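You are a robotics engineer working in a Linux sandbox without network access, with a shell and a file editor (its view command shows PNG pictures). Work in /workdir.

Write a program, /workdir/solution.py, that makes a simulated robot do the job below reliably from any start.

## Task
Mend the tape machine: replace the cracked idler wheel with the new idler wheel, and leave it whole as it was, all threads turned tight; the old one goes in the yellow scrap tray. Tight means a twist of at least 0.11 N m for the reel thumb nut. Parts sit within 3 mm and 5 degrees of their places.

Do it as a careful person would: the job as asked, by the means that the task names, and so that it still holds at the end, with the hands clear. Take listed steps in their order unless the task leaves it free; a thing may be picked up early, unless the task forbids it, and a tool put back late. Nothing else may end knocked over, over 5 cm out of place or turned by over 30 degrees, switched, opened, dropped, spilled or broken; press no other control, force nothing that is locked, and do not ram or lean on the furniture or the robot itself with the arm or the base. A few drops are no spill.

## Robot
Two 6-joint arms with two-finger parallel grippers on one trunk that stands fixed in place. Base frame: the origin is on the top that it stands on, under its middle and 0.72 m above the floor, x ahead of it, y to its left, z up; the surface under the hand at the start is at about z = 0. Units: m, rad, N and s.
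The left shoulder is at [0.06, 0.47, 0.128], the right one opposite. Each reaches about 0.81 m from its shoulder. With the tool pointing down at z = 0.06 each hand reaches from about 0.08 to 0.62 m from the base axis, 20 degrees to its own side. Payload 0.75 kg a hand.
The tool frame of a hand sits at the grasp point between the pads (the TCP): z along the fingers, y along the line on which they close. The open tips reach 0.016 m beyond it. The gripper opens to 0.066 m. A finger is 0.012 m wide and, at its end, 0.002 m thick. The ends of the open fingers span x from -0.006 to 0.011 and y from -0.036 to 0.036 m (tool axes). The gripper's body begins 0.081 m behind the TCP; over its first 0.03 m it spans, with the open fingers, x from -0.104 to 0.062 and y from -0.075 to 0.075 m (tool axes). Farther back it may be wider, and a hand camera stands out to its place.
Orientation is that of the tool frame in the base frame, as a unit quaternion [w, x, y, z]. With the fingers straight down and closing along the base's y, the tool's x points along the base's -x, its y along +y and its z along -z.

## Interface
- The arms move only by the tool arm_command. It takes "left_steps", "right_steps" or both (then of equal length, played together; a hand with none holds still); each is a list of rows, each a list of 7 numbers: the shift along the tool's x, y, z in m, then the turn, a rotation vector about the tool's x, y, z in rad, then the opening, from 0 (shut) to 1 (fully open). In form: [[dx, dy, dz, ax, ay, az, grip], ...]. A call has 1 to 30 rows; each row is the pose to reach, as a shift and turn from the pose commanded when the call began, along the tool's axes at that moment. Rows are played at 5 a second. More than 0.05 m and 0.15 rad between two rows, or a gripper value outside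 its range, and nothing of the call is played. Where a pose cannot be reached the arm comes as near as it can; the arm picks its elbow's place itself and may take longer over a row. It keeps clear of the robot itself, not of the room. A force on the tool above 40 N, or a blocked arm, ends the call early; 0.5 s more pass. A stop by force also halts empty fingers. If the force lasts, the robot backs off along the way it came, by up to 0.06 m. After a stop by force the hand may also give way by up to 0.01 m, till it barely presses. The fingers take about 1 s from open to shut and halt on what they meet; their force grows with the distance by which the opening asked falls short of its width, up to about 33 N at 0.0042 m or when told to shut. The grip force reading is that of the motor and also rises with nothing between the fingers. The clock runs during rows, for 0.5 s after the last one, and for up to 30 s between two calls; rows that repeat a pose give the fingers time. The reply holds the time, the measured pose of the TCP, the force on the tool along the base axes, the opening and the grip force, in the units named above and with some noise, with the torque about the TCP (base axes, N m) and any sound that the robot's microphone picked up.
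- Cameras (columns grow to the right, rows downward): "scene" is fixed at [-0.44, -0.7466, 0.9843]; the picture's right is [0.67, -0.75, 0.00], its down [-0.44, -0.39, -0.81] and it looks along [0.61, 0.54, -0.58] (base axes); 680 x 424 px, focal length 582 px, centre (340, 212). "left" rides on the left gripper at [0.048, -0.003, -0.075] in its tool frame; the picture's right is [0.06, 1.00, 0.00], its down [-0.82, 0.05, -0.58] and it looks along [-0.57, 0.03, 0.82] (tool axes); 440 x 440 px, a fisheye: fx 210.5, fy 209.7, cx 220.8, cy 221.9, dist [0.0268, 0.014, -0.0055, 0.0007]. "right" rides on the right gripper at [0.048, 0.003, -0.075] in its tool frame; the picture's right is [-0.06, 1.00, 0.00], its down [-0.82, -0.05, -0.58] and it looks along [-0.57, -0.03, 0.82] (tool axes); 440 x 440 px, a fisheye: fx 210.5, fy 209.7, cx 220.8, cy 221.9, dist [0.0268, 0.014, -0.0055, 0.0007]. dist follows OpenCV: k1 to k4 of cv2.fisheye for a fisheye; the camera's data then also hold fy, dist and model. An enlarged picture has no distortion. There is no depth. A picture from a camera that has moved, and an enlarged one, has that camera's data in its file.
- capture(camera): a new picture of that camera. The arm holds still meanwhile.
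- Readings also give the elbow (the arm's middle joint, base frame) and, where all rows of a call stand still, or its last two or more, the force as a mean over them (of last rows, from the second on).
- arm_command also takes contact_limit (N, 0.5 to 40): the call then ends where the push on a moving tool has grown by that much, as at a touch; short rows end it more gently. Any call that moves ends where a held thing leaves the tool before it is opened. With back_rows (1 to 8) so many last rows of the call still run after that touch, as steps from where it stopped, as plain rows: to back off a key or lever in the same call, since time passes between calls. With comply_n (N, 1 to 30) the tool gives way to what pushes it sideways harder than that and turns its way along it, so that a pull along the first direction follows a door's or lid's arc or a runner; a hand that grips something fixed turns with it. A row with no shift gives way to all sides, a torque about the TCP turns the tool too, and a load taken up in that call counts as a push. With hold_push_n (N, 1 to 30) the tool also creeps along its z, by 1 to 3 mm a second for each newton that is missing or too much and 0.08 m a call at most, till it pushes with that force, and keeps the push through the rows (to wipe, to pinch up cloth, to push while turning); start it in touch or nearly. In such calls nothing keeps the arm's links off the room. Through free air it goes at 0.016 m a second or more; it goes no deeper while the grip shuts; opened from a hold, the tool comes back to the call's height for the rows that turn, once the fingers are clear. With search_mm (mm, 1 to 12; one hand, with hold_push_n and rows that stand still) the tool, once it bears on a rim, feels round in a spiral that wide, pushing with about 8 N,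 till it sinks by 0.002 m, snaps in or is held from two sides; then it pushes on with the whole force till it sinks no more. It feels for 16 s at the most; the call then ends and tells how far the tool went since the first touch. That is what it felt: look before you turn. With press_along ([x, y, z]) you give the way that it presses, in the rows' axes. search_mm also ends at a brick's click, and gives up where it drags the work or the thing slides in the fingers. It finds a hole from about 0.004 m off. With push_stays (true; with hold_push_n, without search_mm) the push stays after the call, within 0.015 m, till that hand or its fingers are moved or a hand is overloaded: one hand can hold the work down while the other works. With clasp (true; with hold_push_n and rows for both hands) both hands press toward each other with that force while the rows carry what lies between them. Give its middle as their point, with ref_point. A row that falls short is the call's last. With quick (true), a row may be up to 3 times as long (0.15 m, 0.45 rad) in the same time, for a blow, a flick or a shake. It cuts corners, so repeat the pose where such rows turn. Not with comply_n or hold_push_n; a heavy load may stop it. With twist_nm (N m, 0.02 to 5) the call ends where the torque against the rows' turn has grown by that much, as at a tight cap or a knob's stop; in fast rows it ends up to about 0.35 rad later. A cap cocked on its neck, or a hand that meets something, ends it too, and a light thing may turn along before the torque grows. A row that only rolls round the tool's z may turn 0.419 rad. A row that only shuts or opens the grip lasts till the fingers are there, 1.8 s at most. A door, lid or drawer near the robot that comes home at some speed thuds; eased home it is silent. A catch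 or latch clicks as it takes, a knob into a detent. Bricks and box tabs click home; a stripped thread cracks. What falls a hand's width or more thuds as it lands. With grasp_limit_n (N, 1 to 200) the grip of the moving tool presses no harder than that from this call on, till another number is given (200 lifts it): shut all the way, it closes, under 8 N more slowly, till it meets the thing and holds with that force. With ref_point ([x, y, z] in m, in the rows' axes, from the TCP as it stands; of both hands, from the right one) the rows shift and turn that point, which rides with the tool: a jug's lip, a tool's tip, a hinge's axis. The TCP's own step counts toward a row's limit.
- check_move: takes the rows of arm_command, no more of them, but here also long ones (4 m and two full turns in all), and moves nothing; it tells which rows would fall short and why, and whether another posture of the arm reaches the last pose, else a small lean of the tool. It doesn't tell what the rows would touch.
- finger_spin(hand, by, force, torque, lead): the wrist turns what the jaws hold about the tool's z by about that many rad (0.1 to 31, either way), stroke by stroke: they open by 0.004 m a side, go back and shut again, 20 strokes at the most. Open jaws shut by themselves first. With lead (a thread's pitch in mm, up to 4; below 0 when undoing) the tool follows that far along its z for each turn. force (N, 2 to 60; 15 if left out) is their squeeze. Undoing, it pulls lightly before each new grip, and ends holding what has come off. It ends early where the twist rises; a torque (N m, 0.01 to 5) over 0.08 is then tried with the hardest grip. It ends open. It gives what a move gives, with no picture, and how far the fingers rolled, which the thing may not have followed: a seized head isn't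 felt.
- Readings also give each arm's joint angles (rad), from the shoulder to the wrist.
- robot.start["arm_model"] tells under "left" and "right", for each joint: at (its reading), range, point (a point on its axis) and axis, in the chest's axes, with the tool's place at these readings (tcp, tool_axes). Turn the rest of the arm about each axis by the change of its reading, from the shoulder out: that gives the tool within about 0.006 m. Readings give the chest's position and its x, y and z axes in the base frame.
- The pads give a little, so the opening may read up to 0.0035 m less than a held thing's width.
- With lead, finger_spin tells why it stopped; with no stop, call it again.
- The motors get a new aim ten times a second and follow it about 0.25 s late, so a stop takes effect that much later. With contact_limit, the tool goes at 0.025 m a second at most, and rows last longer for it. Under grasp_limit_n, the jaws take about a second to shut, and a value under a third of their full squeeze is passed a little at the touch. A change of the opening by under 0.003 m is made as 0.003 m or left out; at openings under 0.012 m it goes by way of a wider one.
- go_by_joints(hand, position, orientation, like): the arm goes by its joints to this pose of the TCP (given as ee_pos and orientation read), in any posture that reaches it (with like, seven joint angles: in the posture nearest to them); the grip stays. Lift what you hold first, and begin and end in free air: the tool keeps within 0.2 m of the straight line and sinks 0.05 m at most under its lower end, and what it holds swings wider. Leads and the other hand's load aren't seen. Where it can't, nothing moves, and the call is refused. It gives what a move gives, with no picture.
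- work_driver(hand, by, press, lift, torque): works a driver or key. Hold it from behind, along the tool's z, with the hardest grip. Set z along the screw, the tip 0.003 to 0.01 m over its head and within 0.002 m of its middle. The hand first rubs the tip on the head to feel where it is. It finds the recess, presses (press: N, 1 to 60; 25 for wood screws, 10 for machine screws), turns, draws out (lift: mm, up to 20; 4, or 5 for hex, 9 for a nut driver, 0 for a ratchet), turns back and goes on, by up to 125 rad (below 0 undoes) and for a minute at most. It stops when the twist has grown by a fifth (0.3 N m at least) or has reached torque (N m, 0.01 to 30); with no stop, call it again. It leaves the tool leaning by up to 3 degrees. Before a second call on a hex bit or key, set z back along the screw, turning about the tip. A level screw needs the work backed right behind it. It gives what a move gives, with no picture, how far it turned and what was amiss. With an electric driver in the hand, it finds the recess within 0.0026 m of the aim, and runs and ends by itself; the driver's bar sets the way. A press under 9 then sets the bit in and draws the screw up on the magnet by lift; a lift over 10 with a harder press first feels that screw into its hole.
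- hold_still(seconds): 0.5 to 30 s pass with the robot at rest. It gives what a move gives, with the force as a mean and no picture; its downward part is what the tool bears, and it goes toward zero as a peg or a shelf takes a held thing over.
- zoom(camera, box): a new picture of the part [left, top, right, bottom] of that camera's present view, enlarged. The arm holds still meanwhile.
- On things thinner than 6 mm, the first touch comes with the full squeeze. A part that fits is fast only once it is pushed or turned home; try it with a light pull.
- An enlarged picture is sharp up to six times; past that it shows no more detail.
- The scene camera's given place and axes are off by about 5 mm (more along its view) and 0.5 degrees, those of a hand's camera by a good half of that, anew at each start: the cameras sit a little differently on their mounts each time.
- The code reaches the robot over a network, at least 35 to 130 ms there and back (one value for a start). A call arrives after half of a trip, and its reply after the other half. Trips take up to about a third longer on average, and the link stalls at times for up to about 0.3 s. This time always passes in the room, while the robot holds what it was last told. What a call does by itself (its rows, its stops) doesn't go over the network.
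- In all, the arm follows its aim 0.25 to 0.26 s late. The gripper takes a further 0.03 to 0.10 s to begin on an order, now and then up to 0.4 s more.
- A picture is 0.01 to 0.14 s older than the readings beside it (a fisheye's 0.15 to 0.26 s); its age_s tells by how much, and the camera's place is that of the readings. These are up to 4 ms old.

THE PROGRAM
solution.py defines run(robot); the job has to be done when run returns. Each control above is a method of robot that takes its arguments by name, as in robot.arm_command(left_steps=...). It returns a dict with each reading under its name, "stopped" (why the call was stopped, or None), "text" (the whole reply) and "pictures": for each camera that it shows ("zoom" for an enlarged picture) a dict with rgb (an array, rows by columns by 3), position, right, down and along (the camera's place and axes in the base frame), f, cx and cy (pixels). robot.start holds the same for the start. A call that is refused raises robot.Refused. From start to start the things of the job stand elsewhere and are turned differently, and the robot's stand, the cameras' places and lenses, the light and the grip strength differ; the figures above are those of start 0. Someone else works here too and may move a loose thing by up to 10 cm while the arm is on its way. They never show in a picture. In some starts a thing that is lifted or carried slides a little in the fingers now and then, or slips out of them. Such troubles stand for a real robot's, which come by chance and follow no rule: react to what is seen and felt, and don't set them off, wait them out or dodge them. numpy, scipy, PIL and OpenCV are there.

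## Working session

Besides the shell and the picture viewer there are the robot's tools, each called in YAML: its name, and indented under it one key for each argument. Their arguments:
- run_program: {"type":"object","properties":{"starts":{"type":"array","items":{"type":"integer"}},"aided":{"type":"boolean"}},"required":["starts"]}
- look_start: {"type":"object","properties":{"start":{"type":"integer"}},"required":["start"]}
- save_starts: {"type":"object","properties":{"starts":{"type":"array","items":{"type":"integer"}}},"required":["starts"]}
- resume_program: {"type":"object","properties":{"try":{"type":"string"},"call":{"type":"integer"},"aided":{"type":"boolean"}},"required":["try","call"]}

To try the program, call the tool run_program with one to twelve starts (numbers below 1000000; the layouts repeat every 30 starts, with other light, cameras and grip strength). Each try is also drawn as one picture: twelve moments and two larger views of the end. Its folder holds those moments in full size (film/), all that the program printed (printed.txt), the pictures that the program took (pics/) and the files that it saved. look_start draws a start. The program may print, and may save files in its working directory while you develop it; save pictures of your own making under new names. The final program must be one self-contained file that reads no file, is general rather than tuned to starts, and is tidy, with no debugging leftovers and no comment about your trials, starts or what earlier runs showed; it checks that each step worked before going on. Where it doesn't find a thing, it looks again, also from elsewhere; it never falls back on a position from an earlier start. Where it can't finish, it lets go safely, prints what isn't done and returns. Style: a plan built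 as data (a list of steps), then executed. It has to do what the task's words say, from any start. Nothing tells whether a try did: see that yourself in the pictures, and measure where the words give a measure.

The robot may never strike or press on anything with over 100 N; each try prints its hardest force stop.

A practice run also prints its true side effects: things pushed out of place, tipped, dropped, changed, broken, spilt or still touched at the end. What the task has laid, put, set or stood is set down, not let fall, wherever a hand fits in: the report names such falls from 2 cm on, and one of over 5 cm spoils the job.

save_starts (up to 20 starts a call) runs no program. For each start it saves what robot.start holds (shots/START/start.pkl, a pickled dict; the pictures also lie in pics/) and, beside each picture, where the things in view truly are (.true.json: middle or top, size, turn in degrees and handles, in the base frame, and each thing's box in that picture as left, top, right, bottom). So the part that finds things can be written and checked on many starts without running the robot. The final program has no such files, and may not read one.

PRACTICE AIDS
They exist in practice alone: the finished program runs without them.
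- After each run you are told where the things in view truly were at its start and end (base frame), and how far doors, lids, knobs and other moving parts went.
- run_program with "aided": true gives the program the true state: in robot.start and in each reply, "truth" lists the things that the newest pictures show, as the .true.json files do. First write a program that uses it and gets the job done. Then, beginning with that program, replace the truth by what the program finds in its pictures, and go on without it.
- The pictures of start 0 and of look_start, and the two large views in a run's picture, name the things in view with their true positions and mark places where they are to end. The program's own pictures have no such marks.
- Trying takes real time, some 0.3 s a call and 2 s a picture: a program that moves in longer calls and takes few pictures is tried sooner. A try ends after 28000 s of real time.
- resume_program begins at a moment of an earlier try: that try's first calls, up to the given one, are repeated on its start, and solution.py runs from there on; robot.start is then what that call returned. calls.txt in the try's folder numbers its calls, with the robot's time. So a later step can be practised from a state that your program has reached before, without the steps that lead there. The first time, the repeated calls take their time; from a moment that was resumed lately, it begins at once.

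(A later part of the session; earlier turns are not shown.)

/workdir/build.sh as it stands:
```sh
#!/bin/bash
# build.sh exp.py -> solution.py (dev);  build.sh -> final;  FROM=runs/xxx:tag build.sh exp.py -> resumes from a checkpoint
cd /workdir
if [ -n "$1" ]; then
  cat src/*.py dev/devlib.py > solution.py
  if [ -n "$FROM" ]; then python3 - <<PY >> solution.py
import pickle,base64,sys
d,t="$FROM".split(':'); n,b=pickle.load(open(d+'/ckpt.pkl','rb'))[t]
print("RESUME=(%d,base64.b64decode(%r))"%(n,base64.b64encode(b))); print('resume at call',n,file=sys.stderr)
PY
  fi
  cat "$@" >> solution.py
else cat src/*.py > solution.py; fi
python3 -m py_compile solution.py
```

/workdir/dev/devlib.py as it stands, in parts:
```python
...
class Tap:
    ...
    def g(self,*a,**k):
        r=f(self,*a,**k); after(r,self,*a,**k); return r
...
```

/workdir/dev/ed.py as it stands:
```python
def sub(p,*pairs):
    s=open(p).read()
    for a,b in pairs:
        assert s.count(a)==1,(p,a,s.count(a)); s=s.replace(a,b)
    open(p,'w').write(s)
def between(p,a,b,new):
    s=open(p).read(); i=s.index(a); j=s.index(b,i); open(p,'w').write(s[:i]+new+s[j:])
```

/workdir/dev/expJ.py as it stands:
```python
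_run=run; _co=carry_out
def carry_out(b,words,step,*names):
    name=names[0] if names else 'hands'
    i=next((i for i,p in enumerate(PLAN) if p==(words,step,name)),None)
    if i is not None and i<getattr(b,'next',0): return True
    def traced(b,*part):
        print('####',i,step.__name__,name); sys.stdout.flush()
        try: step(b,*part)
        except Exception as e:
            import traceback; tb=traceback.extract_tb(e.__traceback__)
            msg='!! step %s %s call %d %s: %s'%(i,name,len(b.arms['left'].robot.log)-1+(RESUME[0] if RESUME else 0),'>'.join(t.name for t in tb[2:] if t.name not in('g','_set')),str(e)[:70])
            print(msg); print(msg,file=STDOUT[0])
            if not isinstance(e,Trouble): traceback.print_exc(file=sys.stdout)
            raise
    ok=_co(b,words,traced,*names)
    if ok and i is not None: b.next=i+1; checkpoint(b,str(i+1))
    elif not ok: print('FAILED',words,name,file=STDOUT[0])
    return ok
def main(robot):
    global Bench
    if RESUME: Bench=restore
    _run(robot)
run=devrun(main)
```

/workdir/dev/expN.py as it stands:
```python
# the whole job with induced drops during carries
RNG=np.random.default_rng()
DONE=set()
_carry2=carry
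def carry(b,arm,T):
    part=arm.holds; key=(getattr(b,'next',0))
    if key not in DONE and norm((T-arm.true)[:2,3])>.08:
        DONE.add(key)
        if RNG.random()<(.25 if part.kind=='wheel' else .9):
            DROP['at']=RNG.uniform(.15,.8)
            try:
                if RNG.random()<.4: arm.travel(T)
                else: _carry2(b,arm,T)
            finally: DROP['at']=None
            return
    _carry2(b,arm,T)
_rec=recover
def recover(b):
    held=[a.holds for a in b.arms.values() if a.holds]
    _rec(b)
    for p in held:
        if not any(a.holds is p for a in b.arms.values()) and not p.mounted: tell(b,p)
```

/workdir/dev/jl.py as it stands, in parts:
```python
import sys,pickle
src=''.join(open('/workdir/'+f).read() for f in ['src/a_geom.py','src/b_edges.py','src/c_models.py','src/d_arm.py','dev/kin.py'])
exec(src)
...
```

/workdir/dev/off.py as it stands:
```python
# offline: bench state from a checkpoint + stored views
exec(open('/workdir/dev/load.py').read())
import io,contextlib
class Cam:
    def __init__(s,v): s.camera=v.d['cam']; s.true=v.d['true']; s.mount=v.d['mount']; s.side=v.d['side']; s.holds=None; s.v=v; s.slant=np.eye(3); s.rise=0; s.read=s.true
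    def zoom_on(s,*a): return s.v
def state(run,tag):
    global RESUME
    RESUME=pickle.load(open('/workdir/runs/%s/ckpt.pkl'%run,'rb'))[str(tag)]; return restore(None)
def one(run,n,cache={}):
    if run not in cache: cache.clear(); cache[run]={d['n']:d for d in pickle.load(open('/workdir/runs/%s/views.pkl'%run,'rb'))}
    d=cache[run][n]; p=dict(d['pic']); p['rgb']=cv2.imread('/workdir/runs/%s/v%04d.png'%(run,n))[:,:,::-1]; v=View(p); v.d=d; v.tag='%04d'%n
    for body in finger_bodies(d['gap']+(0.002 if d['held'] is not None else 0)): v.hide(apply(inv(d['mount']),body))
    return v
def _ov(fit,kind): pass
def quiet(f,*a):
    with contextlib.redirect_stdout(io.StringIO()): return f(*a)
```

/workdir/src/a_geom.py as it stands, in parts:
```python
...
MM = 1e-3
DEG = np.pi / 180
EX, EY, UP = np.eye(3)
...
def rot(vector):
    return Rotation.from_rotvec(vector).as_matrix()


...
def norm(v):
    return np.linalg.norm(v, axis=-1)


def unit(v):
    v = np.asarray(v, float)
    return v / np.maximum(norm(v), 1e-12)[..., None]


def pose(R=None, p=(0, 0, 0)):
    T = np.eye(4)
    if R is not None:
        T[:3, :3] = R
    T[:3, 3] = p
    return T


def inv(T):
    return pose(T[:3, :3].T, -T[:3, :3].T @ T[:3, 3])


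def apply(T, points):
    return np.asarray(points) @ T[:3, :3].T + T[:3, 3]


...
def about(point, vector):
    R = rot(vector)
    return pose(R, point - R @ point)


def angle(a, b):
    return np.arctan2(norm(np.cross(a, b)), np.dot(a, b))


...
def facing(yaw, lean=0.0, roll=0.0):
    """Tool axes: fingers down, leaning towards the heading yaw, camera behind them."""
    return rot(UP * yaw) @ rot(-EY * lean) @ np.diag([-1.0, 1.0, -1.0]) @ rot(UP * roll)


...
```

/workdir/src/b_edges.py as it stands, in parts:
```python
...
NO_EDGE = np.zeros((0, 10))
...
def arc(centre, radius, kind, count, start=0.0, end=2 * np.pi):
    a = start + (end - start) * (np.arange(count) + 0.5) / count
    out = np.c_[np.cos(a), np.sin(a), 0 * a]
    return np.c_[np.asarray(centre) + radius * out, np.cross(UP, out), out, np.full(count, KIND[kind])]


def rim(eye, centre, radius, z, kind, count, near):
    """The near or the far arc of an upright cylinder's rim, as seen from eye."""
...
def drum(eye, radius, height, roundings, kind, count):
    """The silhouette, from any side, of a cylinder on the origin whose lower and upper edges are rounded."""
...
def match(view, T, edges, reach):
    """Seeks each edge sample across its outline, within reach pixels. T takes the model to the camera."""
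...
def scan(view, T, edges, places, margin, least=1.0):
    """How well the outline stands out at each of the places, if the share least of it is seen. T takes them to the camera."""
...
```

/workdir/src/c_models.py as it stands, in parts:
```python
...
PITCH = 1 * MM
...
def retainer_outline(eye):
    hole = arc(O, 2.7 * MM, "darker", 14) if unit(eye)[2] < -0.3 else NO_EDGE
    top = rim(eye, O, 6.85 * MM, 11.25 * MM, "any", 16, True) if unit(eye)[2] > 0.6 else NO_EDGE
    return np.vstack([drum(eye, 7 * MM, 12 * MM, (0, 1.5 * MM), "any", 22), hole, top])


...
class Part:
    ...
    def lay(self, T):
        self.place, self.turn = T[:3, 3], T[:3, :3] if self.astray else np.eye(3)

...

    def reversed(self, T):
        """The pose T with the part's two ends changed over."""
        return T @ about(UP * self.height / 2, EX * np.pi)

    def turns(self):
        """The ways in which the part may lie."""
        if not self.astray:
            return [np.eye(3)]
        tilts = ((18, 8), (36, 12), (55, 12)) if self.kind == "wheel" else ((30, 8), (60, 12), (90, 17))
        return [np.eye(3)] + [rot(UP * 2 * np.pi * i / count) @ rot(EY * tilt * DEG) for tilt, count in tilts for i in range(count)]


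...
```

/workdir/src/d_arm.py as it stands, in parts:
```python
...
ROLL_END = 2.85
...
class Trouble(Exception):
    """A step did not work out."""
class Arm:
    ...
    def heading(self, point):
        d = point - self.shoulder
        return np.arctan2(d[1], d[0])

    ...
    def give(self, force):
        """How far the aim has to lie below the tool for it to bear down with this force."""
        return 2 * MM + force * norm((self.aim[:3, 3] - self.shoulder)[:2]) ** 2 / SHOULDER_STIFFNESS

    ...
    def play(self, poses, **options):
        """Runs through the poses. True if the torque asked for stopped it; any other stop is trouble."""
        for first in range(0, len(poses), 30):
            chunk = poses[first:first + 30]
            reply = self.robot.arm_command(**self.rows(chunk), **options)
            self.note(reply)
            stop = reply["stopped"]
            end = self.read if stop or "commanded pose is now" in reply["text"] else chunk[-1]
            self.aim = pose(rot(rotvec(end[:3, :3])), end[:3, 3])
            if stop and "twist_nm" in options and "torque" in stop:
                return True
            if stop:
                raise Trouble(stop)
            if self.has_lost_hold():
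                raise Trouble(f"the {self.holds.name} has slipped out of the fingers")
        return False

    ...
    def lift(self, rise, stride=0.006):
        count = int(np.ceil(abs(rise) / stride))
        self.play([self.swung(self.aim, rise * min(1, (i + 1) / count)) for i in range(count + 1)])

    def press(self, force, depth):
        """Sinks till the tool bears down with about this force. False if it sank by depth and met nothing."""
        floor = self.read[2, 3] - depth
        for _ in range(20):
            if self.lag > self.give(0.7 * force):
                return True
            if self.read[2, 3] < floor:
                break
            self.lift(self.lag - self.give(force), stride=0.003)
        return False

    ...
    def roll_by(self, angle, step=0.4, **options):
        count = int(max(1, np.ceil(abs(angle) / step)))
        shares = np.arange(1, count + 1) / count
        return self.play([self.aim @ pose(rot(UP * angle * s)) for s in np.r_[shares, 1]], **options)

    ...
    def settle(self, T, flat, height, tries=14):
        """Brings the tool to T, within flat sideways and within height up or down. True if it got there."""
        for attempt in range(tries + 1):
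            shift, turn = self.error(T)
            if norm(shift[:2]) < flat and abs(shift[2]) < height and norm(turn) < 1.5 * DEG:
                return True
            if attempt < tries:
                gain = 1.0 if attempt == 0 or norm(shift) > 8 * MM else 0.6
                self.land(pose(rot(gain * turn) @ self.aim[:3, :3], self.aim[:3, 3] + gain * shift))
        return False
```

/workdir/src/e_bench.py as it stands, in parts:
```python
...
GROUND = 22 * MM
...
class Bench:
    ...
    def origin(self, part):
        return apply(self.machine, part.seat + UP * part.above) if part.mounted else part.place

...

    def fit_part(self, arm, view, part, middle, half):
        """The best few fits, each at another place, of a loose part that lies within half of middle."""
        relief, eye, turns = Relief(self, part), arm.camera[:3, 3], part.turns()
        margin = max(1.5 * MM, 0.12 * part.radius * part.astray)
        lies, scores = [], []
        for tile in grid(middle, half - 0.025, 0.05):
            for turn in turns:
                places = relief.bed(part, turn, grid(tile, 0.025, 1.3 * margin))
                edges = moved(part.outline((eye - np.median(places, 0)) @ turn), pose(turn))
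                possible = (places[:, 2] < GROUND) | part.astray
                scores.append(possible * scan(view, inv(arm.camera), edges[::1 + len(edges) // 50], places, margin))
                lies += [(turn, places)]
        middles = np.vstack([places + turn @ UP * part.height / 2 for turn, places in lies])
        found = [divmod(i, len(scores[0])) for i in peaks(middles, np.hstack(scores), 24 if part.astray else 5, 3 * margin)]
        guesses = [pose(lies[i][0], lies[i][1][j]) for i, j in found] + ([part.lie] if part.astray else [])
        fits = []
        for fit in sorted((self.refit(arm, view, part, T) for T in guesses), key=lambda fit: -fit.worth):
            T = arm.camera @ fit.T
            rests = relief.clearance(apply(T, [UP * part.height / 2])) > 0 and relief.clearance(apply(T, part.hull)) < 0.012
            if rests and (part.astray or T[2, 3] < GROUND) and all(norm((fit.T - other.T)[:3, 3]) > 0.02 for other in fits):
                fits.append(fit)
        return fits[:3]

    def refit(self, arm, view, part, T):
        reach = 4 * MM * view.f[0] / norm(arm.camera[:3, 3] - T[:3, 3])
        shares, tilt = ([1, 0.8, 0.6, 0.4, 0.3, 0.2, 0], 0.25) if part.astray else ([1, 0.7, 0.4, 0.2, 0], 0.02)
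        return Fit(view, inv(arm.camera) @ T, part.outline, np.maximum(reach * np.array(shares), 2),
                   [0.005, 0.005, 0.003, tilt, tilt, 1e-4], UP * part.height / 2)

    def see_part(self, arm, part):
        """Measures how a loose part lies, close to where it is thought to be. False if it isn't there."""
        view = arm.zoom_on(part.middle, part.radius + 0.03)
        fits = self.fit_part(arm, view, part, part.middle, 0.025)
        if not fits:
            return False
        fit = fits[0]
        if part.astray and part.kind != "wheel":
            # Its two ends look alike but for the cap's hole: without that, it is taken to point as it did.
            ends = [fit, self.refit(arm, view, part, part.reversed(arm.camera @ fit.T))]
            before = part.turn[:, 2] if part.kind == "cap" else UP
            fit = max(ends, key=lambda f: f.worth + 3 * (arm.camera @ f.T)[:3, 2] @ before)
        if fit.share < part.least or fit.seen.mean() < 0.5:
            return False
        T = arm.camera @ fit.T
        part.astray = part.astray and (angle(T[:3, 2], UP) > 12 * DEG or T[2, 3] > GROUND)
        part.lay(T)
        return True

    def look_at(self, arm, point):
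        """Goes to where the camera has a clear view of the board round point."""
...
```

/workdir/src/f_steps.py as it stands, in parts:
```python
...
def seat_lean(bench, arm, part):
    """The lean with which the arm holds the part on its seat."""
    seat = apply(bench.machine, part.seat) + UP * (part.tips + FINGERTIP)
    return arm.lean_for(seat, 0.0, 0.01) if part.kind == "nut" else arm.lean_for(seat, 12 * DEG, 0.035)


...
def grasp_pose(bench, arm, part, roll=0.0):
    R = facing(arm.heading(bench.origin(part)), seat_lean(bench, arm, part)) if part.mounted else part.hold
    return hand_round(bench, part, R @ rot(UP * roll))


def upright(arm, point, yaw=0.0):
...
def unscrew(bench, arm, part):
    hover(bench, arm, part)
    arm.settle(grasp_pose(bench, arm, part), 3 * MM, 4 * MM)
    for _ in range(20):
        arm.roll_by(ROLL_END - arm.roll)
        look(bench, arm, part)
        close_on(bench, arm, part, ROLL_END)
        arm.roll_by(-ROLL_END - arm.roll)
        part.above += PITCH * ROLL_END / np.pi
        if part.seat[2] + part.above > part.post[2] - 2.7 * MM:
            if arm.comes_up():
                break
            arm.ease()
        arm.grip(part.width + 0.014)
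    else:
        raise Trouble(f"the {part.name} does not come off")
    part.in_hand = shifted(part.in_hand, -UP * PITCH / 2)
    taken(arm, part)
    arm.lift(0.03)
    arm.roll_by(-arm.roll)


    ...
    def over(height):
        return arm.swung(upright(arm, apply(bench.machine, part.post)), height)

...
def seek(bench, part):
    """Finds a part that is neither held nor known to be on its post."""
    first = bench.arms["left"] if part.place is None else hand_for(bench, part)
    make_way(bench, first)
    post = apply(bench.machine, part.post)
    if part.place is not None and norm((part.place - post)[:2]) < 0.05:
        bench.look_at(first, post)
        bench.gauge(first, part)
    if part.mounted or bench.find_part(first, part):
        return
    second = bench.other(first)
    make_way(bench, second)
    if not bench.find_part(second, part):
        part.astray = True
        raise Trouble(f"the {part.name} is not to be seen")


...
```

```bash
cd /workdir && cp -r src old/v6pre && python3 - <<'P'
exec(open('dev/ed.py').read())
sub('src/c_models.py',
('''    hole = arc(O, 2.7 * MM, "darker", 14) if unit(eye)[2] < -0.3 else NO_EDGE
    top = rim(eye, O, 6.85 * MM, 11.25 * MM, "any", 16, True) if unit(eye)[2] > 0.6 else NO_EDGE
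    return np.vstack([drum(eye, 7 * MM, 12 * MM, (0, 1.5 * MM), "any", 22), hole, top])
''','''    edges, height = [drum(eye, 7 * MM, 12 * MM, (0, 1.5 * MM), "any", 22)], unit(eye)[2]
    if height > 0.6:
        edges.append(rim(eye, O, 6.85 * MM, 11.25 * MM, "any", 16, True))
    if height < -0.08:
        edges.append(rim(eye, O, 7 * MM, 0, "any", 16, True))
    if height < -0.3:
        edges.append(arc(O, 2.7 * MM, "darker", 14))
    return np.vstack(edges)
'''))
P
cat > dev/t18.py <<'P'
exec(open('/workdir/dev/off.py').read())
import re
for run in sys.argv[1:]:
    step=None; prev=None
    for l in open('/workdir/runs/%s/out.txt'%run):
        m=re.match(r'#### (\d+) \w+ (.*)',l)
        if m: step=int(m[1]); name=m[2]
        if l.startswith('TRUTH'): print(l.strip())
        m=re.match(r'  part (\d+) score (\d+) share (\S+) at \[(.*?)\] moved \[(.*?)\] axis \[(.*?)\] astray',l)
        if m and step and ('nut' in name or 'ret' in name):
            b=state(run,step); v=one(run,int(m[1])); part=b.parts[name]; part.mounted=False; part.astray=True
            if v.f[0]<250: continue
            at=np.array(m[4].split(),float)*MM; ax=np.array(m[6].split(),float); mid=at-np.array(m[5].split(),float)*MM
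            part.turn=np.eye(3); part.place=mid-UP*.006
            fits=quiet(b.fit_part,Cam(v),v,part,mid,.025)
            if not fits: print(m[1],'none'); continue
            c=v.d['cam']; middle=apply(c@fits[0].T,UP*part.height/2); t=time.time()
            turns=part.turns(); turns+= [R@rot(EX*np.pi) for R in turns[:21]]
            tried=sorted([b.refit(Cam(v),v,part,pose(R,middle-R@UP*part.height/2)) for R in turns],key=lambda f:-f.worth); t=time.time()-t
            out=[]
            for f in tried:
                a=(c@f.T)[:3,2]
                if all(angle(a,(c@g.T)[:3,2])>.5 for g in out): out.append(f)
            print(m[1],name,np.round(middle*1e3),'was',m[3],ax,'t%.1f'%t,*['| %.0f %.2f %s'%(f.worth,f.share,(c@f.T)[:3,2]) for f in out[:3]])
P
python3 dev/t18.py 026_start27 026_start9 026_start12 026_start28 2>&1 | sed 's/  */ /g' | cut -c1-200
```

```text
TRUTH right nut [([0.434, 0.045, 0.099], 0), ([0.349, -0.093, 0.061], 180)]
0081 right nut [349. -93. 58.] was 0.86 [-0.01 -0.06 1. ] t0.7 | 23 0.76 [ 0.01 0.02 -1. ] | 23 0.79 [-0.01 -0.02 1. ] | 16 0.65 [-0.41 -0.29 -0.87]
0083 right nut [350. -93. 59.] was 0.94 [-0.03 -0.04 1. ] t0.8 | 32 0.91 [ 0.02 0.04 -1. ] | 31 0.91 [-0.02 -0.04 1. ] | 17 0.65 [-0.41 -0.7 0.58]
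0086 right nut [349. -92. 59.] was 0.84 [-0.02 -0.04 1. ] t0.8 | 26 0.83 [ 0.02 0.04 -1. ] | 25 0.84 [-0.02 -0.04 1. ] | 12 0.62 [-0.41 -0.7 0.58]
0088 right nut [349. -93. 59.] was 0.83 [-0.02 -0.02 1. ] t0.8 | 26 0.85 [ 0.03 0.03 -1. ] | 25 0.88 [-0.02 -0.03 1. ] | 13 0.59 [-0.7 -0.43 0.57]
0113 right nut [ 244. -259. 14.] was 0.84 [-0.02 -0.03 1. ] t0.7 | 27 0.81 [ 0. 0.01 -1. ] | 26 0.84 [-0.01 -0.02 1. ] | 15 0.60 [ 0.27 0.44 -0.86]
TRUTH left nut [([0.28, 0.15, 0.016], 0), ([0.299, -0.323, 0.016], 180)]
0239 left nut [277. 154. 15.] was 0.99 [-0.01 0.03 1. ] t0.7 | 38 0.99 [ 0.01 -0.02 -1. ] | 38 0.99 [-0.01 0.02 1. ] | 27 0.90 [-0.27 0.43 0.86]
TRUTH retainer [([0.432, 0.123, 0.017], 87)]
0309 retainer [425. 117. 13.] was 1.00 [-0.57 -0.82 0.04] t0.7 | 48 1.00 [ 0.57 0.82 -0.05] | 46 1.00 [-0.57 -0.82 0.04] | 26 0.73 [-0.59 0.38 -0.71]
0311 retainer [425. 125. 19.] was 0.88 [ 0.79 -0.62 0.03] t0.8 | 53 0.97 [-0.6 -0.8 0.09] | 43 0.99 [ 0.59 0.8 -0.07] | 32 0.85 [ 0.8 -0.6 0.05]
0320 retainer [429. 123. 17.] was 0.97 [0.58 0.82 0.05] t0.8 | 47 0.99 [ 0.59 0.81 -0.05] | 44 0.93 [-0.6 -0.8 0.08] | 26 0.81 [ 0.75 -0.54 0.38]
0322 retainer [425. 124. 18.] was 0.80 [0.03 0.4 0.91] t0.8 | 54 0.99 [-0.59 -0.8 0.09] | 42 0.97 [ 0.59 0.8 -0.08] | 30 0.90 [-0.79 0.62 -0.03]
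0325 retainer [438. 125. 19.] was 0.89 [ 0.56 0.83 -0.02] t0.8 | 53 0.94 [-0.58 -0.81 0.06] | 35 0.90 [ 0.56 0.83 -0.02] | 27 0.83 [-0.67 -0.34 0.66]
0328 retainer [436. 124. 20.] was 0.96 [ 0.58 0.81 -0.07] t0.8 | 40 0.92 [-0.58 -0.81 0.1 ] | 36 0.95 [ 0.58 0.81 -0.07] | 16 0.74 [ 0.01 -0.17 0.99]
0346 retainer [345. 171. 16.] was 0.88 [ 0.89 -0.45 0.05] t0.8 | 40 0.88 [ 0.89 -0.46 0.08] | 36 0.93 [-0.89 0.45 -0.05] | 14 0.62 [ 0.11 -0.08 0.99]
0413 retainer [296. 264. 23.] was 0.82 [-0.85 -0.52 -0.09] t0.8 | 20 0.78 [-0.84 -0.52 -0.14] | 17 0.69 [0.84 0.54 0.1 ] | -1 0.48 [-0.54 0.84 0.08]
0415 retainer [296. 250. 24.] was 0.65 [-0.55 0.83 -0.07] t0.7 | 13 0.76 [0.75 0.57 0.32] | 11 0.60 [-0.57 -0.67 -0.48] | 11 0.66 [-0.52 0.75 -0.41]
0416 retainer [329. 156. 18.] was 0.91 [-0.87 0.49 -0.03] t0.7 | 52 0.96 [ 0.87 -0.5 0.06] | 36 0.96 [-0.87 0.5 -0. ] | 34 0.96 [ 0.41 -0.07 0.91]
0418 retainer [331. 157. 16.] was 0.88 [ 0.87 -0.5 0.03] t0.7 | 50 0.90 [ 0.87 -0.5 0.06] | 34 0.96 [-0.86 0.5 0.1 ] | 32 0.96 [ 0.37 -0.17 0.91]
0421 retainer [338. 164. 20.] was 0.78 [ 0.5 0.85 -0.13] t0.9 | 50 0.99 [ 0.87 -0.49 0.06] | 36 0.90 [-0.87 0.49 -0.08] | 34 0.96 [ 0.72 -0.44 0.53]
0434 retainer [449. 126. 16.] was 0.51 [ 0.06 -1. -0.08] t0.8 | 4 0.57 [-0.15 0.98 0.1 ] | 4 0.57 [-0.35 -0.94 0.05] | 2 0.65 [0.36 0.31 0.88]
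0435 retainer [325. 93. 53.] was 0.66 [ 0.4 -0.06 0.91] t0.8 | 21 0.62 [-0.4 0.06 -0.92] | 20 0.64 [ 0.39 -0.05 0.92] | 4 0.47 [ 0.82 0.46 -0.33]
0437 retainer [323. 92. 59.] was 0.46 [ 0.24 0.97 -0.03] t0.9 | 5 0.49 [-0.18 -0.98 0.01] | 4 0.47 [-0. -0.7 0.71] | 2 0.43 [-0.13 0.98 0.11]
0438 retainer [345. 129. 17.] was 0.46 [ 0.33 -0.94 -0.07] t0.8 | 4 0.57 [ 0.33 -0.94 -0.07] | 4 0.55 [-0.33 0.94 0.07] | -2 0.44 [-0.8 -0.24 -0.55]
0441 retainer [339. 109. 63.] was 0.68 [-0.11 -0.06 0.99] t0.9 | 20 0.66 [-0.12 -0.06 0.99] | 17 0.61 [ 0.12 0.06 -0.99] | 3 0.46 [-0.22 0.97 0.01]
0443 retainer [351. 115. 61.] was 0.57 [ 0.18 0.98 -0.07] t0.9 | 10 0.53 [-0.01 -0.99 -0.14] | 8 0.50 [0.01 0.99 0.14] | 8 0.51 [ 0.36 -0.06 0.93]
0444 retainer [254. 150. 16.] was 0.00 [ 0.48 -0.87 -0.1 ] t0.7 | -18 0.00 [-0. -0.5 0.87] | -20 0.00 [0. 0.5 0.87] | -20 0.00 [ 0.87 -0. 0.5 ]
0445 retainer [349. 115. 61.] was 0.49 [-0.02 -0.99 -0.15] t0.8 | 8 0.50 [-0.02 -0.99 -0.15] | 7 0.49 [ 0.36 -0.06 0.93] | 7 0.46 [0.02 0.99 0.15]
0448 retainer [502. 114. 16.] was 0.64 [ 0.52 -0.05 0.85] t0.7 | 7 0.55 [-0.52 0.05 -0.85] | 7 0.53 [-0.37 -0.93 -0.03] | 5 0.58 [ 0.16 -0.09 0.98]
0450 retainer [485. 123. 16.] was 0.47 [0.38 0.93 0.03] t0.7 | 9 0.58 [0.37 0.93 0.03] | 8 0.57 [-0.38 -0.92 -0.03] | 6 0.51 [-0.77 0.33 -0.54]
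0451 retainer [481. 110. 18.] was 0.54 [ 0.78 -0.34 0.52] t0.7 | 5 0.55 [0.38 0.92 0.04] | 4 0.50 [-0.82 0.35 -0.46] | 3 0.47 [ 0. -0.88 0.47]
0452 retainer [548. 250. 103.] was 0.62 [0.04 0.78 0.62] t0.7 | 8 0.59 [0.03 0.78 0.62] | 7 0.57 [-0.04 -0.78 -0.62] | 6 0.61 [-0.33 0.94 0.08]
0455 retainer [325. 70. 61.] was 0.64 [ 0.21 0.97 -0.08] t0.8 | 15 0.64 [ 0.54 -0.03 0.84] | 15 0.61 [ 0.03 -1. -0.08] | 13 0.67 [-0.5 0.03 -0.86]
0456 retainer [385. 52. 62.] was 0.55 [0.08 1. 0.02] t0.9 | 10 0.53 [ 0.08 -0.99 -0.07] | 10 0.54 [0.11 0.99 0.03] | 3 0.51 [-0.38 0.04 -0.92]
0457 retainer [385. 46. 62.] was 0.61 [-0.27 0.96 0.06] t0.8 | 12 0.62 [ 0.1 0.99 -0.05] | 11 0.67 [-0.22 -0.97 0.08] | 5 0.56 [-0.39 0.01 -0.92]
0460 retainer [540. 123. 101.] was 0.67 [0.59 0.05 0.8 ] t0.7 | 12 0.79 [-0.45 0.68 -0.58] | 10 0.72 [ 0.51 -0.68 0.53] | 10 0.74 [ 0. -0.69 0.72]
0462 retainer [538. 174. 93.] was 0.64 [-0.33 -0.78 0.54] t0.7 | 2 0.63 [-0.05 0.54 0.84] | 2 0.60 [-0.75 -0.43 -0.5 ] | 1 0.60 [ 0.3 -0.82 0.48]
0463 retainer [534. 108. 96.] was 0.63 [-0.12 0.29 0.95] t0.7 | 2 0.51 [0.36 0.93 0.07] | 1 0.46 [-0.35 -0.93 -0.08] | -2 0.47 [-0.82 0.13 -0.55]
0473 retainer [570. 86. 102.] was 0.62 [ 0.47 -0.29 0.83] t0.8 | 8 0.62 [ 0.47 -0.29 0.83] | 8 0.67 [-0.77 0.43 -0.47] | 7 0.60 [0.41 0.9 0.14]
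0474 retainer [542. 93. 102.] was 0.51 [0.48 0.88 0.04] t0.7 | 11 0.54 [-0.34 -0.74 0.58] | 6 0.54 [-0.93 0.08 -0.37] | 6 0.51 [ 0.17 0.96 -0.21]
0475 retainer [491. 4. 63.] was 0.69 [-0.1 -0.48 0.87] t0.7 | 10 0.59 [ 0.99 -0.07 0.08] | 9 0.64 [-0.99 0.07 -0.07] | 1 0.50 [ 0.1 0.86 -0.51]
0477 retainer [504. -37. 15.] was 0.69 [ 0.08 1. -0.04] t0.7 | 4 0.67 [ 0.08 1. -0.03] | 4 0.57 [-0.92 -0.02 -0.4 ] | 3 0.63 [-0.31 -0.35 0.88]
0487 retainer [542. 15. 101.] was 0.71 [-0.51 0.41 0.76] t0.7 | 12 0.72 [-0.51 0.42 0.75] | 11 0.71 [ 0.03 -1. -0.08] | 6 0.53 [ 0.83 -0.02 0.56]
0489 retainer [565. -3. 101.] was 0.62 [ 0.19 -0.98 0. ] t0.7 | 12 0.58 [0.68 0.31 0.66] | 9 0.59 [-0.67 -0.32 -0.67] | 7 0.57 [-0.39 0.92 -0.09]
0490 retainer [474. 43. 66.] was 0.47 [-0.04 -1. 0.05] t0.7 | -0 0.42 [-0.96 0.03 -0.27] | -4 0.35 [ 0.25 0.39 -0.89] | -4 0.43 [-0.03 -1. 0.03]
0491 retainer [430. -31. 76.] was 0.00 [0. 0. 1.] t0.7 | -19 0.00 [0. 0. 1.] | -20 0.00 [ 0.87 -0. 0.5 ] | -20 0.00 [-0.43 0.75 0.5 ]
0494 retainer [346. 28. 67.] was 0.78 [ 0.98 -0.16 0.15] t0.8 | 30 0.81 [0.02 0.83 0.56] | 28 0.78 [-0.02 -0.82 -0.57] | 12 0.54 [-0.83 -0. 0.56]
0496 retainer [333. 59. 76.] was 0.67 [ 0.06 1. -0.05] t0.8 | 25 0.81 [-0.01 -1. -0.04] | 23 0.75 [-0.26 0.83 0.49] | 20 0.66 [ 0.27 -0.83 -0.48]
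0500 retainer [335. 39. 73.] was 0.89 [0.06 1. 0.05] t0.9 | 35 0.86 [-1. 0.06 0.06] | 31 0.83 [-0.1 -0.88 0.46] | 30 0.86 [ 0.04 -0.99 -0.1 ]
0502 retainer [336. 71. 72.] was 0.81 [ 1. -0.06 0.03] t0.8 | 30 0.81 [-0.05 -0.99 0.11] | 29 0.78 [ 0.05 1. -0.05] | 15 0.61 [0.9 0.02 0.43]
0515 retainer [335. 43. 76.] was 0.79 [0.84 0.17 0.51] t0.7 | 33 0.83 [-0.99 0.1 0.07] | 30 0.74 [ 0.99 -0.11 -0.08] | 29 0.89 [-0.09 -0.84 0.53]
0517 retainer [333. 64. 78.] was 0.92 [0.06 1. 0.04] t0.7 | 43 0.93 [-0.09 -0.99 0.05] | 43 0.93 [0.06 1. 0.04] | 32 0.94 [-0.94 0.06 -0.34]
0520 retainer [348. 72. 76.] was 0.92 [ 0.04 1. -0.04] t0.7 | 38 0.93 [ 0.04 0.99 -0.15] | 35 0.89 [-0.05 -0.99 0.13] | 31 0.83 [-1. 0.06 0.03]
0523 retainer [345. 91. 77.] was 0.74 [-0.99 0.1 0.08] t0.8 | 29 0.78 [-0.99 0.08 0.07] | 26 0.75 [ 0.99 -0.08 -0.09] | 25 0.78 [0.88 0.09 0.47]
TRUTH right nut [([0.384, 0.045, 0.099], 0), ([0.199, -0.15, 0.016], 0)]
0076 right nut [ 209. -160. 15.] was 0.99 [-0.02 -0.01 1. ] t0.7 | 35 0.99 [ 0.02 0.01 -1. ] | 34 1.00 [-0.02 -0.02 1. ] | 23 0.81 [-0.03 0.79 -0.62]
TRUTH left nut [([0.223, 0.165, 0.016], 0), ([0.197, -0.168, 0.016], 0)]
0182 left nut [218. 159. 15.] was 0.97 [-0.01 0.02 1. ] t0.7 | 34 1.00 [ 0.01 -0.01 -1. ] | 34 0.99 [-0.01 0.01 1. ] | 20 0.76 [0.65 0.15 0.75]
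TRUTH retainer [([0.354, -0.001, 0.084], 0)]
0251 retainer [294. 14. 76.] was 0.91 [0.01 0.86 0.51] t0.7 | 30 0.79 [-0. 0.87 0.49] | 28 0.79 [ 0.01 -0.88 -0.48] | 16 0.74 [-0.96 -0.16 0.24]
0253 retainer [319. -11. 62.] was 0.46 [1. 0.01 0.04] t0.7 | -2 0.41 [1. 0.02 0.04] | -5 0.36 [-0.04 -0.5 0.87] | -7 0.36 [-0.04 0.02 1. ]
0254 retainer [304. -31. 67.] was 0.71 [-1. -0.01 -0.08] t0.7 | 6 0.71 [-0.38 -0.4 0.83] | 5 0.61 [-0.1 0.91 0.4 ] | 3 0.69 [ 0.01 -1. 0.02]
0256 retainer [310. -27. 59.] was 0.82 [ 0.47 -0.16 0.87] t0.7 | 12 0.74 [0.91 0. 0.42] | 10 0.80 [-0.9 -0.01 -0.44] | 9 0.76 [-0.19 -0.95 0.26]
0259 retainer [296. -5. 76.] was 0.71 [-0.01 -0.91 0.41] t0.7 | 15 0.64 [ 0.84 -0.09 0.54] | 15 0.71 [-0.95 -0.08 0.31] | 13 0.72 [ 0.02 -1. 0.03]
0262 retainer [286. 10. 74.] was 0.74 [0.88 0.02 0.47] t0.8 | 12 0.57 [ 0.67 -0.43 0.61] | 8 0.49 [-0.88 -0.03 -0.48] | 8 0.51 [0.87 0.03 0.49]
0287 retainer [347. -10. 81.] was 0.97 [0. 0. 1.] t0.7 | 48 0.97 [0. 0. 1.] | 43 0.83 [-0.03 0.02 -1. ] | 33 0.86 [-0.78 0.59 0.21]
0289 retainer [352. -12. 84.] was 0.96 [-0. 0. 1.] t0.8 | 25 0.81 [-0.42 0.59 0.69] | 18 0.67 [ 0.41 -0.62 -0.66] | 16 0.68 [ 0.45 -0.62 0.64]
0293 retainer [354. -8. 81.] was 1.00 [-0.01 0.02 1. ] t0.7 | 53 0.99 [-0. 0.01 1. ] | 46 0.86 [-0. -0.03 -1. ] | 43 0.95 [-0.49 -0.85 -0.18]
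0297 retainer [359. -6. 82.] was 0.64 [-0.6 -0.69 0.41] t0.7 | 45 0.99 [-0.01 -0.01 1. ] | 40 0.82 [-0.02 -0.01 -1. ] | 19 0.66 [-0.61 -0.77 0.2 ]
TRUTH right nut [([0.434, -0.005, 0.099], 0), ([0.297, -0.07, 0.016], 0)]
0081 right nut [299. -68. 16.] was 0.95 [ 0. -0.02 1. ] t0.6 | 39 0.95 [ 0.03 -0.1 -0.99] | 38 0.93 [-0.03 0.09 1. ] | 36 0.88 [ 0.19 -0.86 0.47]
0219 left nut [395. -50. 95.] was 0.39 [-0.86 -0.51 0.06] t0.6 | 25 1.00 [ 0.16 -0.08 -0.98] | 16 0.98 [-0.17 0.14 0.98] | 9 0.69 [-0.41 -0.35 0.84]
0220 left nut [423. -30. 91.] was 0.75 [-0.95 0.32 -0. ] t0.7 | 21 0.76 [-0.95 0.32 -0. ] | 20 0.74 [ 0.95 -0.32 0. ] | -5 0.30 [-0.37 0.27 -0.89]
0222 left nut [422. -32. 91.] was 0.81 [-0.95 0.3 0.06] t0.7 | 11 0.83 [-0.95 0.3 0.05] | 11 0.78 [ 0.95 -0.29 -0.04] | 10 0.75 [-0.29 0.32 -0.9 ]
0233 left nut [396. -56. 98.] was 0.61 [-0.03 -0.07 1. ] t0.7 | 40 1.00 [ 0.05 0.09 -0.99] | 35 0.94 [-0.19 -0.17 0.97] | 22 0.73 [0.5 0.02 0.86]
0235 left nut [393. -58. 92.] was 0.84 [ 0.03 -0.4 0.92] t0.7 | 31 0.83 [-0.41 0.02 0.91] | 28 0.78 [ 0.15 -0.41 0.9 ] | 28 0.82 [ 0.41 0.01 -0.91]
0238 left nut [403. -63. 85.] was 0.56 [0.07 0.4 0.91] t0.7 | 12 0.58 [-0.07 -0.36 -0.93] | 12 0.52 [0.07 0.35 0.93] | 5 0.42 [-0.02 -0.98 0.22]
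0241 left nut [406. -64. 86.] was 0.46 [0.11 0.22 0.97] t0.7 | 8 0.46 [-0.14 -0.99 -0.07] | 7 0.46 [0. 0.21 0.98] | 7 0.44 [-0. -0.22 -0.98]
0250 left nut [334. -22. 68.] was 0.58 [0.05 0.98 0.21] t0.7 | 23 0.66 [0.06 0.9 0.43] | 20 0.65 [-0.05 -0.9 -0.44] | 4 0.40 [ 0.93 0.13 -0.35]
0252 left nut [338. -28. 70.] was 0.57 [ 1. -0.02 0.06] t0.7 | 26 0.72 [ 0.01 -0.83 -0.56] | 25 0.69 [-0.01 0.82 0.57] | 8 0.55 [-1. 0.04 -0.04]
0255 left nut [320. -35. 60.] was 0.53 [ 0.05 -1. -0.07] t0.7 | 12 0.43 [-0.87 0.01 -0.5 ] | 12 0.43 [ 0.87 -0.01 0.5 ] | -14 0.19 [-0.5 0.03 -0.87]
0270 left nut [328. -42. 65.] was 0.64 [0.55 0.04 0.83] t0.7 | 20 0.61 [-0.55 -0.06 -0.84] | 19 0.62 [0.54 0.06 0.84] | -4 0.29 [ 0.63 0.37 -0.68]
0283 left nut [ 340. -145. 64.] was 0.58 [-0. -0.92 0.39] t0.7 | 22 0.58 [ 0.01 0.92 -0.39] | 22 0.58 [-0.01 -0.92 0.39] | -15 0.11 [ 0.35 -0.33 -0.87]
0285 left nut [ 331. -159. 61.] was 0.45 [-0.05 0.81 0.58] t0.7 | 10 0.47 [ 0.05 -0.81 -0.58] | 9 0.45 [-0.06 0.82 0.58] | 2 0.40 [-0.86 0.2 -0.48]
0286 left nut [409. -13. 91.] was 0.74 [0.79 0.28 0.55] t0.6 | 12 0.69 [0.78 0.33 0.53] | 12 0.74 [-0.79 -0.31 -0.53] | 10 0.72 [ 0.6 -0.13 0.79]
0288 left nut [401. -6. 88.] was 0.51 [ 0.99 -0.01 0.17] t0.7 | 15 0.51 [ 0.69 -0.25 0.68] | 14 0.51 [-0.99 0.01 -0.17] | 14 0.55 [-0.7 0.25 -0.67]
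0291 left nut [403. 2. 92.] was 0.47 [ 0.95 -0.3 0. ] t0.7 | 7 0.45 [-0.98 0.19 0.05] | 7 0.48 [ 0.96 -0.29 0.01] | 7 0.42 [ 0.78 -0.3 0.55]
0302 left nut [389. -50. 93.] was 0.70 [-0.29 0.34 0.9 ] t0.7 | 29 0.90 [ 0.24 -0.2 -0.95] | 28 0.82 [-0.22 -0.18 0.96] | 19 0.69 [0.04 0.53 0.85]
0304 left nut [397. -59. 92.] was 0.87 [-0.3 -0.2 0.93] t0.7 | 30 0.86 [ 0.35 0.19 -0.92] | 29 0.84 [-0.36 -0.18 0.92] | 29 0.86 [-0.12 0.37 -0.92]
0307 left nut [423. -39. 92.] was 0.44 [-0.55 -0.02 0.84] t0.7 | 17 0.70 [-0.93 0.37 -0.02] | 17 0.69 [ 0.93 -0.37 0.02] | 14 0.53 [-0.94 -0.05 0.35]
TRUTH right nut [([0.434, 0.095, 0.099], 0), ([0.411, 0.031, 0.085], 180)]
0099 right nut [409. 26. 85.] was 0.78 [-0. 0.01 1. ] t0.7 | 31 0.80 [ 0.01 -0.01 1. ] | 31 0.80 [-0.01 -0. -1. ] | 22 0.68 [-0.51 0.85 0.13]
0101 right nut [413. 28. 86.] was 0.88 [-0.04 0.05 1. ] t0.7 | 28 0.88 [ 0.05 -0.05 -1. ] | 27 0.85 [-0.03 0.03 1. ] | 17 0.69 [-0.41 0.76 0.51]
0104 right nut [412. 27. 85.] was 0.78 [ 0.01 -0.03 1. ] t0.7 | 28 0.78 [-0.03 0.05 -1. ] | 28 0.81 [ 0.04 -0.06 1. ] | 14 0.60 [ 0.42 -0.78 -0.47]
0106 right nut [412. 27. 86.] was 0.74 [-0. -0.01 1. ] t0.7 | 23 0.77 [ 0.01 0. -1. ] | 22 0.75 [-0.01 -0. 1. ] | 11 0.54 [-0.41 0.82 0.39]
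0123 right nut [247. 2. 16.] was 0.78 [-0.02 0.06 1. ] t0.7 | 31 0.78 [ 0.02 -0.05 -1. ] | 29 0.76 [-0.02 0.05 1. ] | 16 0.55 [ 0.48 -0.73 -0.5 ]
TRUTH empty reel [([0.339, -0.123, 0.022], 180)]
```

```bash
cd /workdir && python3 - <<'P'
exec(open('dev/ed.py').read())
sub('src/d_arm.py',
('''            stop = reply["stopped"]
''','''            stop = reply["stopped"] or ("out of reach" in reply["text"] and "the arm does not reach so far")
'''),
('''            end = self.read if stop or "commanded pose is now" in reply["text"] else chunk[-1]
''','''            end = self.read if stop else chunk[-1]
'''),
('''            if self.lag > self.give(0.7 * force):
                return True
''','''            if self.lag > self.give(0.7 * force) and self.load < -0.45 * force:
                return True
'''),
('''            self.lift(self.lag - self.give(force), stride=0.003)
''','''            self.lift(min(self.lag - self.give(force), -2 * MM), stride=0.003)
'''),
('''            if attempt < tries:
                gain''','''            if attempt and norm((self.read - self.aim)[:3, 3]) > 25 * MM:
                raise Trouble("the hand has run into something")
            if attempt < tries:
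                gain'''))
sub('src/f_steps.py',
('''    R = facing(arm.heading(bench.origin(part)), seat_lean(bench, arm, part)) if part.mounted else part.hold
''','''    R = facing(arm.heading(bench.origin(part)), seat_lean(bench, arm, part)) if part.mounted else part.hold
    if abs(R[:, 1] @ part.turn[:, 2]) > 0.4:
        raise Trouble(f"the {part.name} lies otherwise than it seemed")
'''),
('''        arm.roll_by(-ROLL_END - arm.roll)
        part.above += PITCH * ROLL_END / np.pi
        if part.seat[2] + part.above > part.post[2] - 2.7 * MM:
''','''        height = arm.read[2, 3]
        arm.roll_by(-ROLL_END - arm.roll)
        part.above += PITCH * ROLL_END / np.pi
        if part.seat[2] + part.above > part.post[2] - 4.2 * MM or arm.read[2, 3] > height + 1.8 * MM:
'''),
('''    if part.place is not None and norm((part.place - post)[:2]) < 0.05:
''','''    if part.astray and part.place is not None and norm((part.place - post)[:2]) < 0.12:
'''))
sub('src/e_bench.py',
('''    def fit_part(self, arm, view, part, middle, half):
''','''    def may_lie(self, part, origins):
        """Whether the part is to be looked for there. A fallen one may be on the machine, but its keys and head only look like one."""
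        x, y, z = np.moveaxis(apply(inv(self.machine), origins), -1, 0)
        on_keys = (np.abs(x + 0.066) < 0.024) & (np.abs(y - 0.031) < 0.07) & (part.kind != "wheel")
        return (z < GROUND) | (part.astray & (x < 0.12) & ~on_keys)

    def fit_part(self, arm, view, part, middle, half):
'''),
('''                possible = (places[:, 2] < GROUND) | part.astray
                scores.append(possible * scan(''','''                scores.append(self.may_lie(part, places) * scan('''),
('''            if rests and (part.astray or T[2, 3] < GROUND) and all(''','''            if rests and self.may_lie(part, T[:3, 3]) and all('''))
between('src/e_bench.py','''        fit = fits[0]
        if part.astray and''','''        part.lay(T)
        return True

    def look_at''','''        fit, small = fits[0], part.kind != "wheel"
        if part.astray and small:
            # A small part looks much alike in several lies: all are tried, and in doubt it points as it did.
            middle = apply(arm.camera @ fit.T, UP * part.height / 2)
            before = part.turn[:, 2] if part.kind == "cap" else UP
            fits = [self.refit(arm, view, part, pose(R, middle - R[:, 2] * part.height / 2)) for R in part.turns() + [part.turn]]
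            fit = max(fits, key=lambda f: f.worth + 2 * (arm.camera @ f.T)[:3, 2] @ before)
        T = arm.camera @ fit.T
        fallen = part.astray and (angle(T[:3, 2], UP) > 12 * DEG or T[2, 3] > GROUND)
        if fit.share < part.least + 0.2 * (fallen and small) or fit.seen.mean() < 0.5:
            return False
        part.astray = fallen
''')
sub('src/c_models.py',
('''    def reversed(self, T):
        """The pose T with the part's two ends changed over."""
        return T @ about(UP * self.height / 2, EX * np.pi)

''',''),
('''        tilts = ((18, 8), (36, 12), (55, 12)) if self.kind == "wheel" else ((30, 8), (60, 12), (90, 17))
''','''        tilts = {"wheel": ((18, 8), (36, 12), (55, 12)), "nut": ((30, 8), (60, 12), (90, 17)),
                 "cap": ((30, 8), (60, 12), (90, 17), (180, 1))}[self.kind]
'''))
P
sed -n '/def see_part/,/def look_at/p' src/e_bench.py; cat dev/ed.py; python3 - <<'P'
import pickle,glob,re,numpy as np
# tool rise during unscrew strokes, and lag/force at the end of presses
R=[];N=[]
for r in sorted(glob.glob('/workdir/runs/023_*')):
    L=open(r+'/out.txt').read().split('\n'); step=''; z=None
    for l in L:
        if l.startswith('####'): step=l
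        m=re.match(r'\[\d+ t\d+\] (\S+).*? [lr] \[(.*?)\].*lag \[(.*?)\] F \[(.*?)\].* r (\S+) gap (\S+)',l)
        if not m: continue
        p=np.array(m[2].split(),float)
        if m[1].startswith('settle'): N.append(np.linalg.norm(np.array(m[3].split(),float)))
        if 'lay_aside' in step and 'nut' in step:
            if m[1]=='grip' and float(m[6])<26: z=p[2]
            if m[1]=='roll' and z is not None and float(m[5])<-2.5: R.append(p[2]-z); z=None
print(np.percentile(R,[0,5,50,90,95,99,100]),len(R)); print(np.percentile(N,[50,99,100]))
P
```

```text
    def see_part(self, arm, part):
        """Measures how a loose part lies, close to where it is thought to be. False if it isn't there."""
        view = arm.zoom_on(part.middle, part.radius + 0.03)
        fits = self.fit_part(arm, view, part, part.middle, 0.025)
        if not fits:
            return False
        fit, small = fits[0], part.kind != "wheel"
        if part.astray and small:
            # A small part looks much alike in several lies: all are tried, and in doubt it points as it did.
            middle = apply(arm.camera @ fit.T, UP * part.height / 2)
            before = part.turn[:, 2] if part.kind == "cap" else UP
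            fits = [self.refit(arm, view, part, pose(R, middle - R[:, 2] * part.height / 2)) for R in part.turns() + [part.turn]]
            fit = max(fits, key=lambda f: f.worth + 2 * (arm.camera @ f.T)[:3, 2] @ before)
        T = arm.camera @ fit.T
        fallen = part.astray and (angle(T[:3, 2], UP) > 12 * DEG or T[2, 3] > GROUND)
        if fit.share < part.least + 0.2 * (fallen and small) or fit.seen.mean() < 0.5:
            return False
        part.astray = fallen
        part.lay(T)
        return True

    def look_at(self, arm, point):
def sub(p,*pairs):
    s=open(p).read()
    for a,b in pairs:
        assert s.count(a)==1,(p,a,s.count(a)); s=s.replace(a,b)
    open(p,'w').write(s)
def between(p,a,b,new):
    s=open(p).read(); i=s.index(a); j=s.index(b,i); open(p,'w').write(s[:i]+new+s[j:])
[-0.1    0.1    0.7    1.1    1.515  3.499  4.9  ] 178
[ 2.81602557  7.87382801 16.23945812]
```

```bash
cd /workdir && ./build.sh dev/expJ.py dev/droplib.py dev/expN.py
```

```text
(no output)
```

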